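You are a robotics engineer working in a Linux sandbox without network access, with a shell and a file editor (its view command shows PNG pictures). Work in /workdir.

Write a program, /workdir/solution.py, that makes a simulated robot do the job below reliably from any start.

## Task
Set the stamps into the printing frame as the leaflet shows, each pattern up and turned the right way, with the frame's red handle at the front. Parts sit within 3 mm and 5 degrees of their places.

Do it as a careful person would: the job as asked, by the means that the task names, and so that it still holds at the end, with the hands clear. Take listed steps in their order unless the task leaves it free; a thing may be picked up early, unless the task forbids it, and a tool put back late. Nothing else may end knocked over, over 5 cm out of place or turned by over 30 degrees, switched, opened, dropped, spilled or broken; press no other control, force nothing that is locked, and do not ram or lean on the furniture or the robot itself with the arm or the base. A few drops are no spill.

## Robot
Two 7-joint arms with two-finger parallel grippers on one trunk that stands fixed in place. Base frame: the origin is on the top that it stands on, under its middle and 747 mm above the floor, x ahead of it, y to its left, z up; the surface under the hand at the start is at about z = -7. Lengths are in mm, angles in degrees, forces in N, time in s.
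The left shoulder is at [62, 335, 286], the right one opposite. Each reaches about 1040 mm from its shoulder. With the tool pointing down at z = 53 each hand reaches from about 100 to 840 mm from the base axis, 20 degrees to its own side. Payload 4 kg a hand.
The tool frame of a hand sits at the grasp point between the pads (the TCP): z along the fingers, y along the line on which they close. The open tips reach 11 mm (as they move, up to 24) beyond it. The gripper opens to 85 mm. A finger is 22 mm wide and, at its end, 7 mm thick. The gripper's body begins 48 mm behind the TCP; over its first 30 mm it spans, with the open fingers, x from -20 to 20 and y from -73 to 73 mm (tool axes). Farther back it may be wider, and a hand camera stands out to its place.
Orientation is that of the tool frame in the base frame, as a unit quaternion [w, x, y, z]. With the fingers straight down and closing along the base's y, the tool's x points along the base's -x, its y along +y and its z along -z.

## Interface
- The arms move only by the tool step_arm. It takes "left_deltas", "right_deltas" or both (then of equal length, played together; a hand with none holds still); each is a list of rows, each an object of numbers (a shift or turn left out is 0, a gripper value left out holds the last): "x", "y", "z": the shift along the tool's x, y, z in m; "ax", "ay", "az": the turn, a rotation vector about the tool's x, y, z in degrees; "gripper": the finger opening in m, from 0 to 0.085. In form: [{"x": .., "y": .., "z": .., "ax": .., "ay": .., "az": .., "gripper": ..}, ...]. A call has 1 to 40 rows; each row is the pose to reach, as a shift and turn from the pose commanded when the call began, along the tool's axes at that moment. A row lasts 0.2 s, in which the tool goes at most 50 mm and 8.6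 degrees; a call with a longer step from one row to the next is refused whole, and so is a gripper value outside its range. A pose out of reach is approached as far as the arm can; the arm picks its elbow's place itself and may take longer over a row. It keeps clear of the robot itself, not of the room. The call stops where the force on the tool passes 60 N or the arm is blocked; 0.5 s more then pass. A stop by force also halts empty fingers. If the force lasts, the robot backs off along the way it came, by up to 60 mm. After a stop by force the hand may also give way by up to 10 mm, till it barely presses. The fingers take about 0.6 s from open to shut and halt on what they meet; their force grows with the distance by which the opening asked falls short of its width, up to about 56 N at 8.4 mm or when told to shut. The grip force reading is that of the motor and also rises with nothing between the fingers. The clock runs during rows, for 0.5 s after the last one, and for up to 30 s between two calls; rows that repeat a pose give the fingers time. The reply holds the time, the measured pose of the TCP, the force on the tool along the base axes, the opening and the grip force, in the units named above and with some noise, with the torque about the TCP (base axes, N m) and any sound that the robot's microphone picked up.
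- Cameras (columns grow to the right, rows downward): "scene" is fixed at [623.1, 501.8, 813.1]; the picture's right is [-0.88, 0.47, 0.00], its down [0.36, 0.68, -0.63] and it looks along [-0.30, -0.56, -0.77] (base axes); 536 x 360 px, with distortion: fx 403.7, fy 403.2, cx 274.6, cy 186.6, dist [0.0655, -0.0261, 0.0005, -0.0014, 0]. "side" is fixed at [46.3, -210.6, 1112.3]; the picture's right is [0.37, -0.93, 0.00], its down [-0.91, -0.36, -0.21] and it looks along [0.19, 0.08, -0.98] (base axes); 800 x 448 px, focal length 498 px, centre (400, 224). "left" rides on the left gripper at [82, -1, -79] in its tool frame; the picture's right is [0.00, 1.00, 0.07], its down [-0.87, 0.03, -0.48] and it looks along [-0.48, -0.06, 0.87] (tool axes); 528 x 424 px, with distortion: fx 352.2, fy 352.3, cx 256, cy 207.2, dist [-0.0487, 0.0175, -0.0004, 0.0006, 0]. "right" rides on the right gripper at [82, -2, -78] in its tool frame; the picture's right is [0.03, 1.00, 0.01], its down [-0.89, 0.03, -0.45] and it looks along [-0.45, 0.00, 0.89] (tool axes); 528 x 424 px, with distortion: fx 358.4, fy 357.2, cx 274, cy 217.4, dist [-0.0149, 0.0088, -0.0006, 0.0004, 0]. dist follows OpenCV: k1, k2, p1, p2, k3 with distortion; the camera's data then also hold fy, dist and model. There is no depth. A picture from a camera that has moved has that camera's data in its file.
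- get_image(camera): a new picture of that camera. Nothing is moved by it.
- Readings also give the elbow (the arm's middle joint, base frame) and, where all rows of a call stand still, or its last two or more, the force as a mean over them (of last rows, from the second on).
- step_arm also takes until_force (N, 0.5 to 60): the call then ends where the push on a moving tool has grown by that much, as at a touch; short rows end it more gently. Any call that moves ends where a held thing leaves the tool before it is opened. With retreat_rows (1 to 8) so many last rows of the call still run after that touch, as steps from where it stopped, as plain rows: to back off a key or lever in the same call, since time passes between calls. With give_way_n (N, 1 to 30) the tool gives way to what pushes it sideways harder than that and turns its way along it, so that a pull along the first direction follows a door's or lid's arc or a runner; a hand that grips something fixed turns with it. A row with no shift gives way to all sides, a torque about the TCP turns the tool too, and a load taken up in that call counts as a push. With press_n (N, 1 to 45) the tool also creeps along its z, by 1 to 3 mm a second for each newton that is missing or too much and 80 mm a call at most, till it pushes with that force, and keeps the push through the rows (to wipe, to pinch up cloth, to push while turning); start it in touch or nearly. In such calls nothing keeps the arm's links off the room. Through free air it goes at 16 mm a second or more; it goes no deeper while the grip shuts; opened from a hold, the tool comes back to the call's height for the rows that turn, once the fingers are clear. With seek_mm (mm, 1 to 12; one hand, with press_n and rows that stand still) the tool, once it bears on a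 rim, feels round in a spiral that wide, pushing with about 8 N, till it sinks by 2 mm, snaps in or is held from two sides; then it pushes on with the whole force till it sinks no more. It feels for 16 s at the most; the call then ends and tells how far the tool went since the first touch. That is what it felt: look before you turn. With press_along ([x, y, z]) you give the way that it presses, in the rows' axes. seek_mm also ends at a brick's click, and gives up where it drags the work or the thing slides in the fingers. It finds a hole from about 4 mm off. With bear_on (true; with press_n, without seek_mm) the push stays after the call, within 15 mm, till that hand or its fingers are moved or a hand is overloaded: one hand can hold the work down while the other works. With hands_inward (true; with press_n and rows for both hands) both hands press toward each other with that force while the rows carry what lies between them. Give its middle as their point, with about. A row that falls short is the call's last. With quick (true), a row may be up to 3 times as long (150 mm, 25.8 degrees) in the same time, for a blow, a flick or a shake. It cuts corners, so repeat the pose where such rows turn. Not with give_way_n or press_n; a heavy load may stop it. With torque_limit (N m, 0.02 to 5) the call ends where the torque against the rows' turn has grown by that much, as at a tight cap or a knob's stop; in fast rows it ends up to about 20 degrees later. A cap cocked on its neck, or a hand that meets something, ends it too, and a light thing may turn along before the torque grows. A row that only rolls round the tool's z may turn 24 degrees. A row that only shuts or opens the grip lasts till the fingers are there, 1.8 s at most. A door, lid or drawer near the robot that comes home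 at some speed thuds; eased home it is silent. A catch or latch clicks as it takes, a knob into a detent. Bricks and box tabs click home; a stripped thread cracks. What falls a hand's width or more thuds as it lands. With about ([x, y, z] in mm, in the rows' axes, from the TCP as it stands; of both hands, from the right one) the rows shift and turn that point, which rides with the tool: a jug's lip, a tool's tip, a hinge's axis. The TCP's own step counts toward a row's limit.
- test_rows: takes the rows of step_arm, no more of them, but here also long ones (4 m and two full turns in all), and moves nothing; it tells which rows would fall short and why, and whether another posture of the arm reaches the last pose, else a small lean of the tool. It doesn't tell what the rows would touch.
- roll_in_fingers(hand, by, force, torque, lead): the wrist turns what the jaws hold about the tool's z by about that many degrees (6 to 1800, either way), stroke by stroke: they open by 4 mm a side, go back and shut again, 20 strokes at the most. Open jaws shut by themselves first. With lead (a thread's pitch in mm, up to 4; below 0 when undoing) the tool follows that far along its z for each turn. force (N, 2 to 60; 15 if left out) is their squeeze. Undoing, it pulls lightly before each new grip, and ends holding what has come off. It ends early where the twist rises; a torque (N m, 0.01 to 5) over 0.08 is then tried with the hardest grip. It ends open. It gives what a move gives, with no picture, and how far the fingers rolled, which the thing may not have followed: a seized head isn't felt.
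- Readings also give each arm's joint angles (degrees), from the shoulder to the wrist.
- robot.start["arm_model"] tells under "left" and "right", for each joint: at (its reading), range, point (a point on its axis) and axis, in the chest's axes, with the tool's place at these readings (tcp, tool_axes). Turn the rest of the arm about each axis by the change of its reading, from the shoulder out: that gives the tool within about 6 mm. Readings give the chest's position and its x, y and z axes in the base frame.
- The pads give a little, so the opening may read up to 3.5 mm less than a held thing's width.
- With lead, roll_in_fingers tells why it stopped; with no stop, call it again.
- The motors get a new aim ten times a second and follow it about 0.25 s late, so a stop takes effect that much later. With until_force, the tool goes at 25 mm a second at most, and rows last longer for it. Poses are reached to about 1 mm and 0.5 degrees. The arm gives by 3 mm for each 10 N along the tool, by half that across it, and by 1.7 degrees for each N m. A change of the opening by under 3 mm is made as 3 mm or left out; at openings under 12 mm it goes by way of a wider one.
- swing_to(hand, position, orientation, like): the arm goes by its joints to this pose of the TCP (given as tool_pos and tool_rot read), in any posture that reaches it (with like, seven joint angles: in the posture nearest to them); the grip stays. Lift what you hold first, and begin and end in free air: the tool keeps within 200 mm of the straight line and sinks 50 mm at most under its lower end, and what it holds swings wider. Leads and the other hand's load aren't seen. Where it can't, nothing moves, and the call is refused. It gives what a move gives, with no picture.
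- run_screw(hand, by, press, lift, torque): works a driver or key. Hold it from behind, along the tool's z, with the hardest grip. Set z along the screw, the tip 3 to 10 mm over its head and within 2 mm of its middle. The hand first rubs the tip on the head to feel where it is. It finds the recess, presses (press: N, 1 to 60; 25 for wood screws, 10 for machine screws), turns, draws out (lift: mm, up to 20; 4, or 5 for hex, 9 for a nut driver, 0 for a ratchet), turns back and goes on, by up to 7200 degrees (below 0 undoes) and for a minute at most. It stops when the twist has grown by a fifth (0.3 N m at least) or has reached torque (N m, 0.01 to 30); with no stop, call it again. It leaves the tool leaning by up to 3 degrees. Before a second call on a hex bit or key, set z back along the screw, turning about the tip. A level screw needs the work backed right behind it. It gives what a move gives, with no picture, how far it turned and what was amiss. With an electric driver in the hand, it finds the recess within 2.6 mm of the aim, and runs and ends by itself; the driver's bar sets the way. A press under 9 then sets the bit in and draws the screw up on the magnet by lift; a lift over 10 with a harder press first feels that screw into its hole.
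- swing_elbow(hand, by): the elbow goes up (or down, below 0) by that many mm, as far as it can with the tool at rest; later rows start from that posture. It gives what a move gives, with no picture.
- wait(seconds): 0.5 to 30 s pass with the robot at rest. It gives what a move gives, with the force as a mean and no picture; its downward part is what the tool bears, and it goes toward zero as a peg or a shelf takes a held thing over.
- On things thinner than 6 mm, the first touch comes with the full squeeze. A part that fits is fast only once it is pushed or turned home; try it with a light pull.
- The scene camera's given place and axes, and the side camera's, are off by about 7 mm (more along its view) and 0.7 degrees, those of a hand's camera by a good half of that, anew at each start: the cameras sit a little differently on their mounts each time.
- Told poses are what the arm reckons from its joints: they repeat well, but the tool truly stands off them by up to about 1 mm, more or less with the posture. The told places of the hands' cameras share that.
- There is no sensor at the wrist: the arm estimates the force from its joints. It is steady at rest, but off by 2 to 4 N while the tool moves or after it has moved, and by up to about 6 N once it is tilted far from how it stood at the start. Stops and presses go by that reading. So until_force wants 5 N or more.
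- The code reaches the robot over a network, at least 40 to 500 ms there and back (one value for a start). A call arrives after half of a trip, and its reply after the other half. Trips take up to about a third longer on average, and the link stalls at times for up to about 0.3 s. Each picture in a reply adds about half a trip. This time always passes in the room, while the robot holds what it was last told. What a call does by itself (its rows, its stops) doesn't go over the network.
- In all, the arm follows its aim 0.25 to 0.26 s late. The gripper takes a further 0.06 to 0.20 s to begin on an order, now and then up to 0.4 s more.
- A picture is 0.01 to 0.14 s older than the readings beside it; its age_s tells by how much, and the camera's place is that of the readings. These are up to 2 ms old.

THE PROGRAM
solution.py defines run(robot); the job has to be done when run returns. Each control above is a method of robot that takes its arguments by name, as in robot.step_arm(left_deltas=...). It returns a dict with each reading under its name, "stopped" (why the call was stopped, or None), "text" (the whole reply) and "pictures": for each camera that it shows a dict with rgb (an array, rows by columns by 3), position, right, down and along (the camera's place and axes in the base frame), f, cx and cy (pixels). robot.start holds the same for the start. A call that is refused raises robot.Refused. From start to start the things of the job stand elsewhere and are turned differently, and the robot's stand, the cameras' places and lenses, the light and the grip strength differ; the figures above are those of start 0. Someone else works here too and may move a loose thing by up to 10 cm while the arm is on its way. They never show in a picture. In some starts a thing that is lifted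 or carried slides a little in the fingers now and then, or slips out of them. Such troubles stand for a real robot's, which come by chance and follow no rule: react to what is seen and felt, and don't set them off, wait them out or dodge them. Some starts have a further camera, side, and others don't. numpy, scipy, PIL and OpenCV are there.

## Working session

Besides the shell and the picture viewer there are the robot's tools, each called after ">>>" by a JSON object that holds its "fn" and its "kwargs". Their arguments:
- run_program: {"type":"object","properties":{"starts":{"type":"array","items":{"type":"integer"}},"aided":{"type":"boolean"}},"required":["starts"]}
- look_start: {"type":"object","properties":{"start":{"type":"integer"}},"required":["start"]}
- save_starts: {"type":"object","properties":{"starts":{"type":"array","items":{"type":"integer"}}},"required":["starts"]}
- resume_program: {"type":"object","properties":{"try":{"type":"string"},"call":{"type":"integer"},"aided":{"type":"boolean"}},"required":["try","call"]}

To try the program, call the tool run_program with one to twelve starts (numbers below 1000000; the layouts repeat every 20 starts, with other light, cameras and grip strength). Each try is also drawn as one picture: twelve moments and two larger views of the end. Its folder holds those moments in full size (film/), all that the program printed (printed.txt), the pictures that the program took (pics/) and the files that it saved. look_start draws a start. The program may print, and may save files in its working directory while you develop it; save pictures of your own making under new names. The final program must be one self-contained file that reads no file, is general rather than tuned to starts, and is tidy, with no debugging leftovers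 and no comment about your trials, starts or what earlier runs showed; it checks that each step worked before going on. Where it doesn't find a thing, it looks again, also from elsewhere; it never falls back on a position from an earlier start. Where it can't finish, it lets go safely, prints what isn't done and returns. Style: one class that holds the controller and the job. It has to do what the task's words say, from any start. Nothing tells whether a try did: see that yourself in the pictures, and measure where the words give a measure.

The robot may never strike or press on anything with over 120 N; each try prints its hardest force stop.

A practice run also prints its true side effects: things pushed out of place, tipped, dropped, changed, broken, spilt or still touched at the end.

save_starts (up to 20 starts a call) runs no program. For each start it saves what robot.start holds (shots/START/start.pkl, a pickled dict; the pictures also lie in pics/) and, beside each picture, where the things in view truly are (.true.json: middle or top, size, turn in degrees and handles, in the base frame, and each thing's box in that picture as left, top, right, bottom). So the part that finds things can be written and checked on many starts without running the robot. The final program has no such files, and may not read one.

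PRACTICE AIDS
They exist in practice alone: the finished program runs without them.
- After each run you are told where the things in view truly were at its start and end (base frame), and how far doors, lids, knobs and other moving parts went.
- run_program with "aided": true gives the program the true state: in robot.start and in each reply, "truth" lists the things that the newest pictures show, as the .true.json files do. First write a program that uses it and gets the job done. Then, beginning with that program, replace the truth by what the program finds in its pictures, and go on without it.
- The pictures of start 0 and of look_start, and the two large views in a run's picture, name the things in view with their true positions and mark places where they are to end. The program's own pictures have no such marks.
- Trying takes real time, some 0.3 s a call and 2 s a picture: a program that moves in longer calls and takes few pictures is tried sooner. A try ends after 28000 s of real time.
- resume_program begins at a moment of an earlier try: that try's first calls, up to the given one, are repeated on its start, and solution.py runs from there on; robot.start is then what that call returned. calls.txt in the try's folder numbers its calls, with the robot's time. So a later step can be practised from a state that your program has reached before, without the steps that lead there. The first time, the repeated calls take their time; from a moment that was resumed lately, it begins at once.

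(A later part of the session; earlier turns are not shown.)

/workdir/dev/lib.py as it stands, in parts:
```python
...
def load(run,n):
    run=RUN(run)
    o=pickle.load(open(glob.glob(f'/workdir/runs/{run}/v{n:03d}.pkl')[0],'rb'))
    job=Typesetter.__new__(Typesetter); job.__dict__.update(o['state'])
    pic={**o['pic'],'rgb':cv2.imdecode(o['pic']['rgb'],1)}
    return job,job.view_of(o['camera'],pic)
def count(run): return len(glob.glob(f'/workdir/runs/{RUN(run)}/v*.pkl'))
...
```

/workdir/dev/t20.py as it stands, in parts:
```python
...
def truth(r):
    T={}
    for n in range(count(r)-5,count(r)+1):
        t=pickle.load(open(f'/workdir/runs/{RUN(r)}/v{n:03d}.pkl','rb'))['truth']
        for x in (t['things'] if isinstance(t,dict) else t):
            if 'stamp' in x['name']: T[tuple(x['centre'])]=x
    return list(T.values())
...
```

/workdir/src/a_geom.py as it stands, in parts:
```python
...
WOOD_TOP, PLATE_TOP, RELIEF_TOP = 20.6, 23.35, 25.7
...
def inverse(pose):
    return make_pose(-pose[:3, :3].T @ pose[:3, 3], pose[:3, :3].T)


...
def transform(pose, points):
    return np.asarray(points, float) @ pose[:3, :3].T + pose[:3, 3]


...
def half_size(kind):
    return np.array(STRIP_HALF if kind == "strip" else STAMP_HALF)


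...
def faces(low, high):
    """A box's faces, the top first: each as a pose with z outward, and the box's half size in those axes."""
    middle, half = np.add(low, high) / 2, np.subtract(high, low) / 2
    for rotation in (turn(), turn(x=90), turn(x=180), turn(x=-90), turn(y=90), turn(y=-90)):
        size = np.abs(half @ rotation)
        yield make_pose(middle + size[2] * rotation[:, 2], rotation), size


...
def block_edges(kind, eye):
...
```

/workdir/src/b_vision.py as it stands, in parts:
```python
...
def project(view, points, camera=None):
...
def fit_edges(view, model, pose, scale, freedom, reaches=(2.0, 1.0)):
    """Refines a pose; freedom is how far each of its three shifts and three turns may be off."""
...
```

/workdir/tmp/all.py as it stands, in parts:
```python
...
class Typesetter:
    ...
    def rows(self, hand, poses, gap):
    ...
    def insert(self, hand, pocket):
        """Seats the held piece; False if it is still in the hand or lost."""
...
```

View /workdir/tmp/fallen.png

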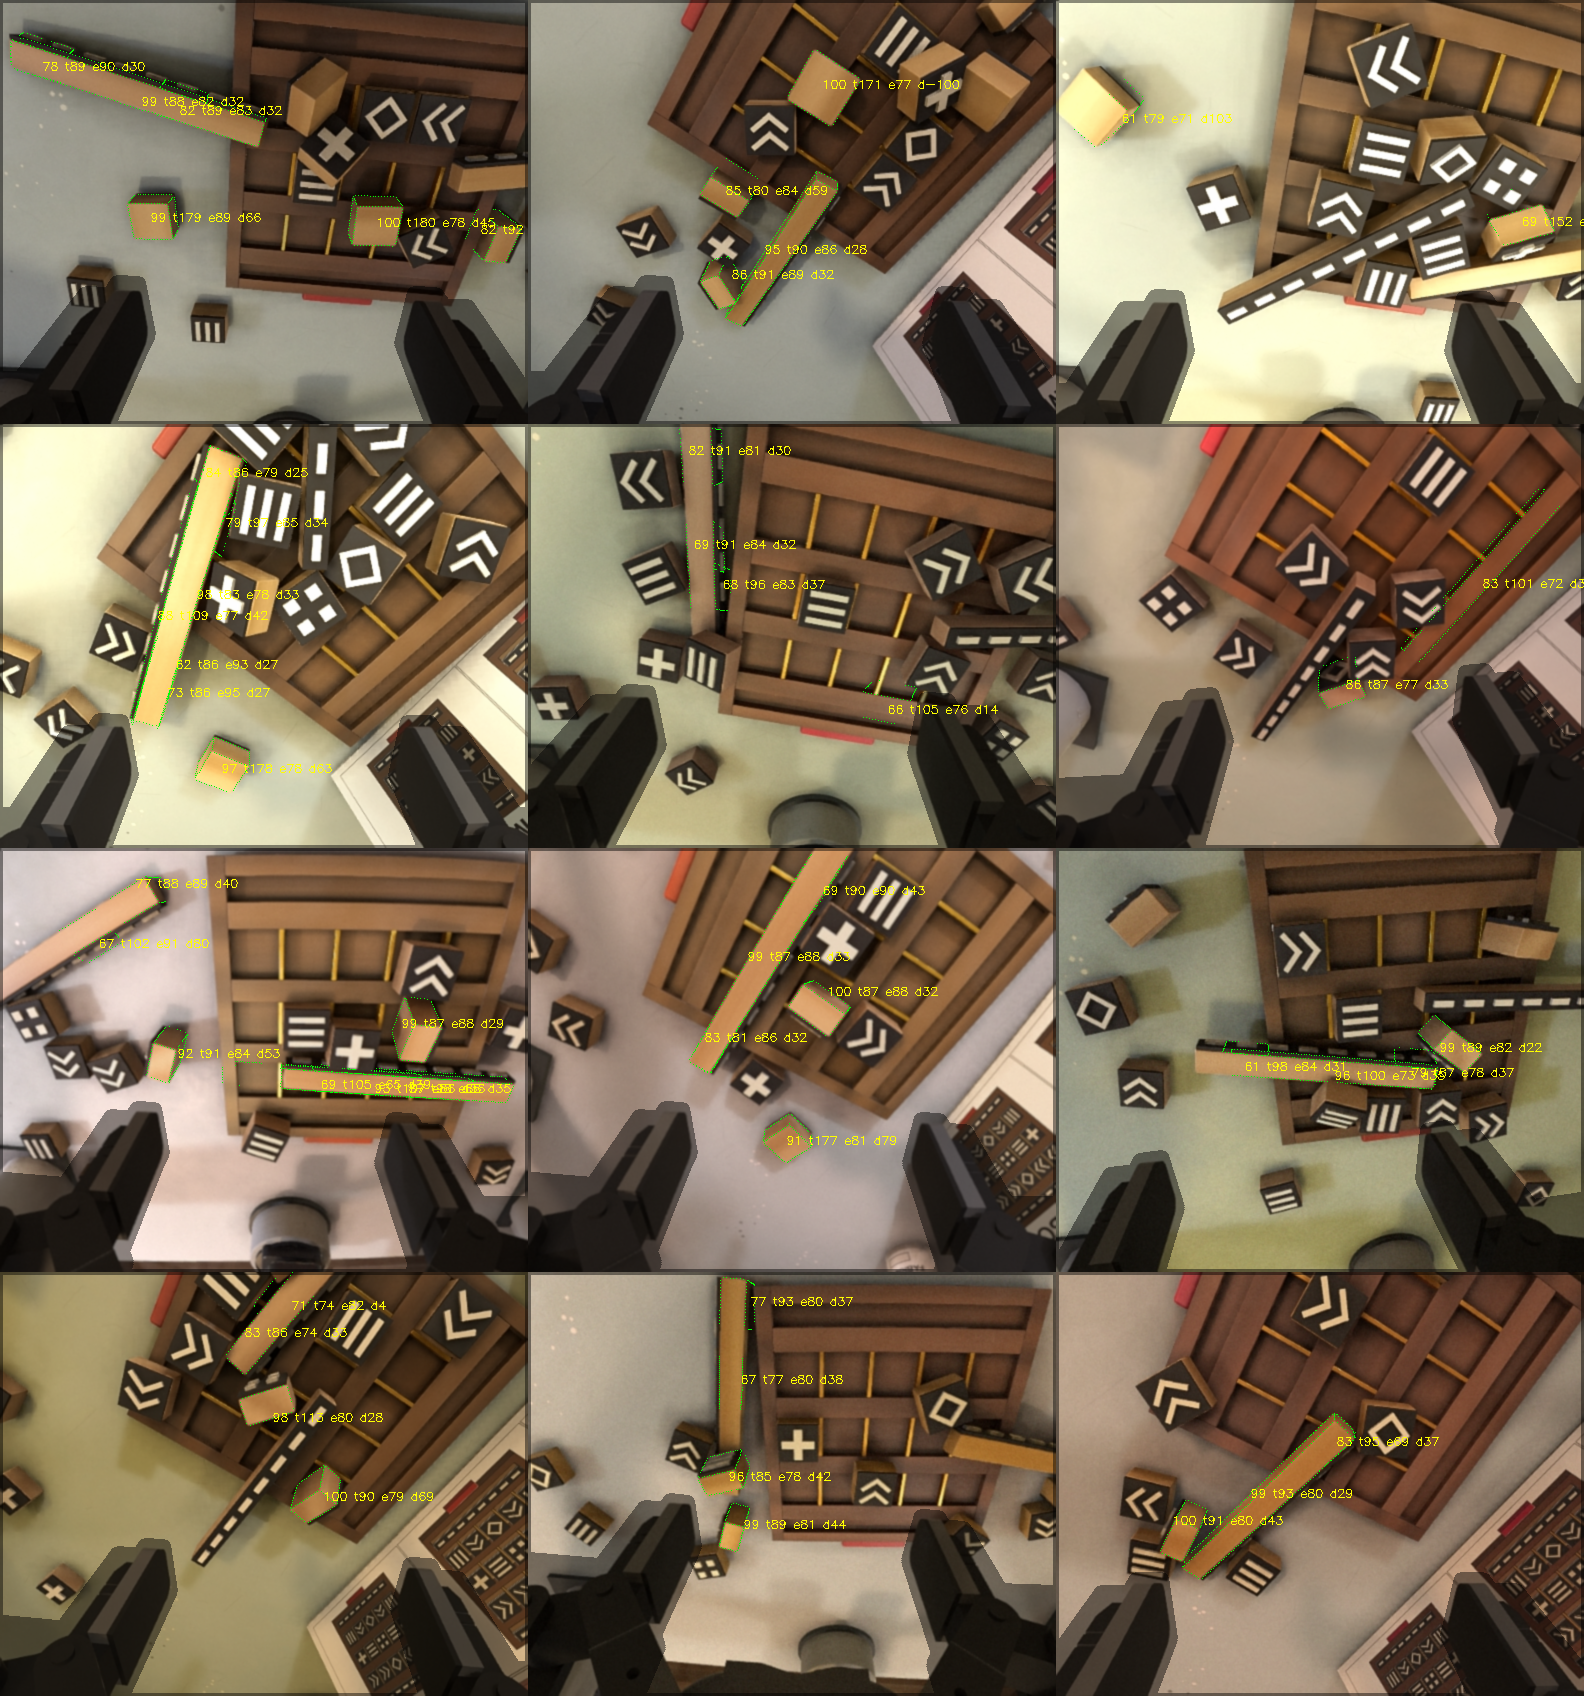

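```bash
cd /workdir/dev && cat > t21.py <<'E'
import sys; sys.path.insert(0,'/workdir/dev')
from t20 import *
def ok(f): return f.quality>0.86 and f.even>0.65 and f.shown>.9
def tilt(f): return np.degrees(np.arccos(f.pose[2,2]))
if __name__=='__main__':
  R=pickle.load(open('/workdir/tmp/fallen.pkl','rb')); rows=[]
  for (r,n),out,_ in R:
    job,v=load(r,n); best=[]; T=truth(r)
    for f in sorted((f for k,g,F in out for f in F if k!='strip' and ok(f)),key=lambda f:-f.quality-f.lead/500):
        c=transform(f.pose,[0,0,12.5*job.scale])
        if all(np.linalg.norm(project(v,c)-project(v,transform(b.pose,[0,0,10])))>25 for b in best):
            best.append(f); t=min(T,key=lambda t:np.linalg.norm(t['centre']-c))
            rows.append((np.linalg.norm(t['centre']-c),abs(tilt(f)-t['tilt']),'%s:%d q%.2f e%.2f d%.2f lead %d tilt %.0f/%d'%(r,n,f.quality,f.even,f.dark,f.lead,tilt(f),t['tilt']),np.round(c-t['centre'])))
  print(len(rows),np.percentile([r[0] for r in rows],[50,75,90]))
  for r in sorted(rows,key=lambda r:-r[0]-r[1])[:14]: print('%.1f'%r[0],*r[2:])
  A=[(f'16.{s}',n) for s in (0,13,14,15,16,17,19,21) for n in (1,2,11,12,13,count(f'16.{s}'))]
  for (r,n),out,_ in Pool(2).map(one,A):
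    F=[(k,f) for k,g,F in out for f in F if f.quality>.8 and f.even>.6 and f.shown>.9]
    for k,f in sorted(F,key=lambda x:-x[1].quality)[:1]:
        job,v=load(r,n); print('FP',r,n,k,'q%.2f e%.2f d%.2f tilt %.0f'%(f.quality,f.even,f.dark,tilt(f)),np.round(transform(inverse(job.frame),f.pose[:3,3])))
E
export OMP_NUM_THREADS=1 OPENBLAS_NUM_THREADS=1; time python t21.py 2>&1 | tail -50
```

```text
43 [10.34 12.31 14.4 ]
52.6 17.0:27 q0.87 e0.79 d0.34 lead 62 tilt 74/119 [-23.  47.  -0.]
11.1 17.15:19 q1.00 e0.75 d0.75 lead 42 tilt 110/90 [  3.  -1. -11.]
6.0 17.7:21 q0.94 e0.88 d0.30 lead 81 tilt 106/87 [-4.  1. -4.]
20.1 17.7:19 q0.87 e0.80 d0.74 lead 104 tilt 177/180 [  4. -16. -12.]
21.4 17.10:25 q0.96 e0.86 d0.64 lead 130 tilt 91/90 [  5.  16. -13.]
20.8 17.15:18 q0.88 e0.77 d0.35 lead 106 tilt 91/90 [-10.  12. -14.]
14.0 17.0:28 q1.00 e0.85 d0.24 lead 42 tilt 83/90 [  0.   8. -12.]
14.4 17.7:20 q0.91 e0.81 d0.79 lead 114 tilt 177/180 [  4.  -9. -10.]
14.4 17.15:21 q0.95 e0.82 d0.46 lead 126 tilt 91/90 [ -3.   7. -12.]
13.0 17.1:21 q0.96 e0.83 d0.63 lead 130 tilt 178/180 [ 4.  8. -9.]
14.0 17.0:24 q0.90 e0.88 d0.26 lead 78 tilt 90/90 [ -4.  -6. -12.]
10.9 17.7:22 q0.95 e0.80 d0.18 lead 88 tilt 91/87 [-1.  9. -5.]
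14.1 17.7:19 q1.00 e0.81 d0.63 lead 42 tilt 90/90 [  2.  -6. -13.]
12.1 17.0:26 q0.86 e0.89 d0.32 lead 102 tilt 91/90 [ 3. -8. -9.]
FP 16.0 1 dot q0.82 e0.62 d0.86 tilt 97 [-156.  220.   27.]
FP 16.0 2 strip q0.96 e0.80 d0.86 tilt 84 [-19. -74. -52.]
FP 16.0 12 strip q0.96 e0.79 d0.54 tilt 99 [-28. -45. -72.]
FP 16.13 1 strip q0.90 e0.77 d0.70 tilt 77 [-18.  97. -71.]
FP 16.13 2 strip q0.96 e0.61 d0.81 tilt 70 [ -48. -117.  -77.]
FP 16.13 11 strip q0.90 e0.74 d0.70 tilt 59 [ 90. -25. -48.]
FP 16.13 13 strip q0.88 e0.61 d0.70 tilt 72 [-106.   11.  -51.]
FP 16.14 1 dot q0.88 e0.61 d0.89 tilt 163 [-223.  247.    7.]
FP 16.14 2 strip q0.95 e0.75 d0.29 tilt 97 [ 16. -63. -49.]
FP 16.14 11 strip q0.85 e0.79 d0.84 tilt 98 [  2. -76. -53.]
FP 16.15 1 dot q0.81 e0.84 d0.71 tilt 162 [ 39. 336.  26.]
FP 16.15 2 strip q0.90 e0.84 d0.35 tilt 77 [-12. -60. -40.]
FP 16.15 11 strip q0.93 e0.68 d0.61 tilt 58 [ 88. -22. -29.]
FP 16.15 12 strip q0.82 e0.78 d0.81 tilt 49 [   2. -109.   -4.]
FP 16.15 13 strip q0.89 e0.69 d0.80 tilt 57 [-89. -19. -30.]
FP 16.15 66 dot q0.81 e0.64 d0.54 tilt 88 [  14. -124.  -14.]
FP 16.16 1 strip q0.94 e0.74 d0.58 tilt 63 [  0. 122.  -2.]
FP 16.16 2 strip q0.93 e0.76 d0.39 tilt 94 [-38. -32. -57.]
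FP 16.16 74 strip q0.93 e0.65 d0.70 tilt 99 [-14. 104. -15.]
FP 16.17 1 strip q0.89 e0.87 d0.47 tilt 87 [ -3. 118. -47.]
FP 16.17 2 strip q0.94 e0.83 d0.25 tilt 93 [-18. -36. -46.]
FP 16.17 12 strip q0.80 e0.79 d0.80 tilt 50 [  -0. -117.    2.]
FP 16.17 13 strip q0.86 e0.71 d0.68 tilt 64 [-96. -22. -72.]
FP 16.19 1 strip q0.94 e0.61 d0.70 tilt 44 [ 11. 126.  -2.]
FP 16.19 2 strip q0.95 e0.83 d0.40 tilt 102 [ 19. -36. -45.]
FP 16.19 11 strip q0.95 e0.71 d0.67 tilt 60 [ 84. -21. -59.]
FP 16.19 12 strip q0.83 e0.73 d0.76 tilt 56 [  17. -101.  -46.]
FP 16.21 1 strip q0.86 e0.72 d0.63 tilt 76 [-50. 123. -70.]
FP 16.21 2 strip q0.93 e0.84 d0.88 tilt 99 [ -9. -80. -30.]
FP 16.21 11 strip q0.88 e0.63 d0.63 tilt 61 [ 86. -30. -72.]
FP 16.21 13 strip q0.86 e0.64 d0.77 tilt 60 [-96. -20. -43.]
real	1m53.807s
user	3m38.019s
sys	0m1.864s
```

```bash
cd /workdir/dev && cat > t22.py <<'E'
import sys; sys.path.insert(0,'/workdir/dev')
import lib
from t21 import *
R=pickle.load(open('/workdir/tmp/fallen.pkl','rb')); C=[]
for (r,n),out,_ in R:
    job,v=load(r,n); best=[]; T=truth(r)
    for f in sorted((f for k,g,F in out for f in F if k!='strip' and ok(f)),key=lambda f:-f.quality-f.lead/500):
        c=transform(f.pose,[0,0,12.5*job.scale])
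        if all(np.linalg.norm(project(v,c)-project(v,transform(b.pose,[0,0,10])))>25 for b in best):
            best.append(f); t=min(T,key=lambda t:np.linalg.norm(t['centre']-c))
            if np.linalg.norm(t['centre']-c)<30: C.append((job,v,f,t))
for a,b,c_ in ((0,0,0),(.5,.5,0),(.6,.6,.4),(.7,.7,0),(.7,.7,.4),(.9,.9,0)):
    def bf(kind,eye):
        x,y=half_size(kind)-a
        return [(face, half) for face, half in faces((-x, -y, b), (x, y, WOOD_TOP-c_*0.2)) if (eye - face[:3, 3]) @ face[:3, 2] > 0.12 * np.linalg.norm(eye)] if not c_ else [(face, half) for face, half in faces((-x, -y, b+c_), (x, y, WOOD_TOP)) if (eye - face[:3, 3]) @ face[:3, 2] > 0.12 * np.linalg.norm(eye)]
    lib.block_faces=bf; E=[];Q=[]
    for job,v,f,t in C:
        for _ in range(3): f=fit_edges(v,block_edges('dot',transform(inverse(f.pose),v.camera[:3,3])/job.scale),f.pose,job.scale,(8,8,8,12,12,12),(1.5,))
        E.append((transform(f.pose,[0,0,12.5*job.scale])-t['centre'])[2]); Q.append(f.quality)
    print(a,b,c_,np.percentile(E,[3,10,25,50,75,90,97]),np.mean(Q))
E
python t22.py
```

```text
0 0 0 [-12.96 -10.85  -9.34  -7.62  -5.05  -3.08   0.41] 0.947792951767173
0.5 0.5 0 [-5.51 -4.12 -2.28 -0.34  2.41  3.98  7.42] 0.9356451587548313
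0.6 0.6 0.4 [-2.03 -0.26  0.99  2.85  4.71  7.07  9.37] 0.941790937323546
0.7 0.7 0 [-2.44 -0.79  0.53  2.56  5.04  6.7  10.29] 0.9348438565993523
0.7 0.7 0.4 [-0.63  1.23  2.49  4.31  6.25  8.34 10.74] 0.9400260053955707
0.9 0.9 0 [-2.65  1.5   3.25  6.02  7.99  9.57 13.07] 0.9397867297442284
```

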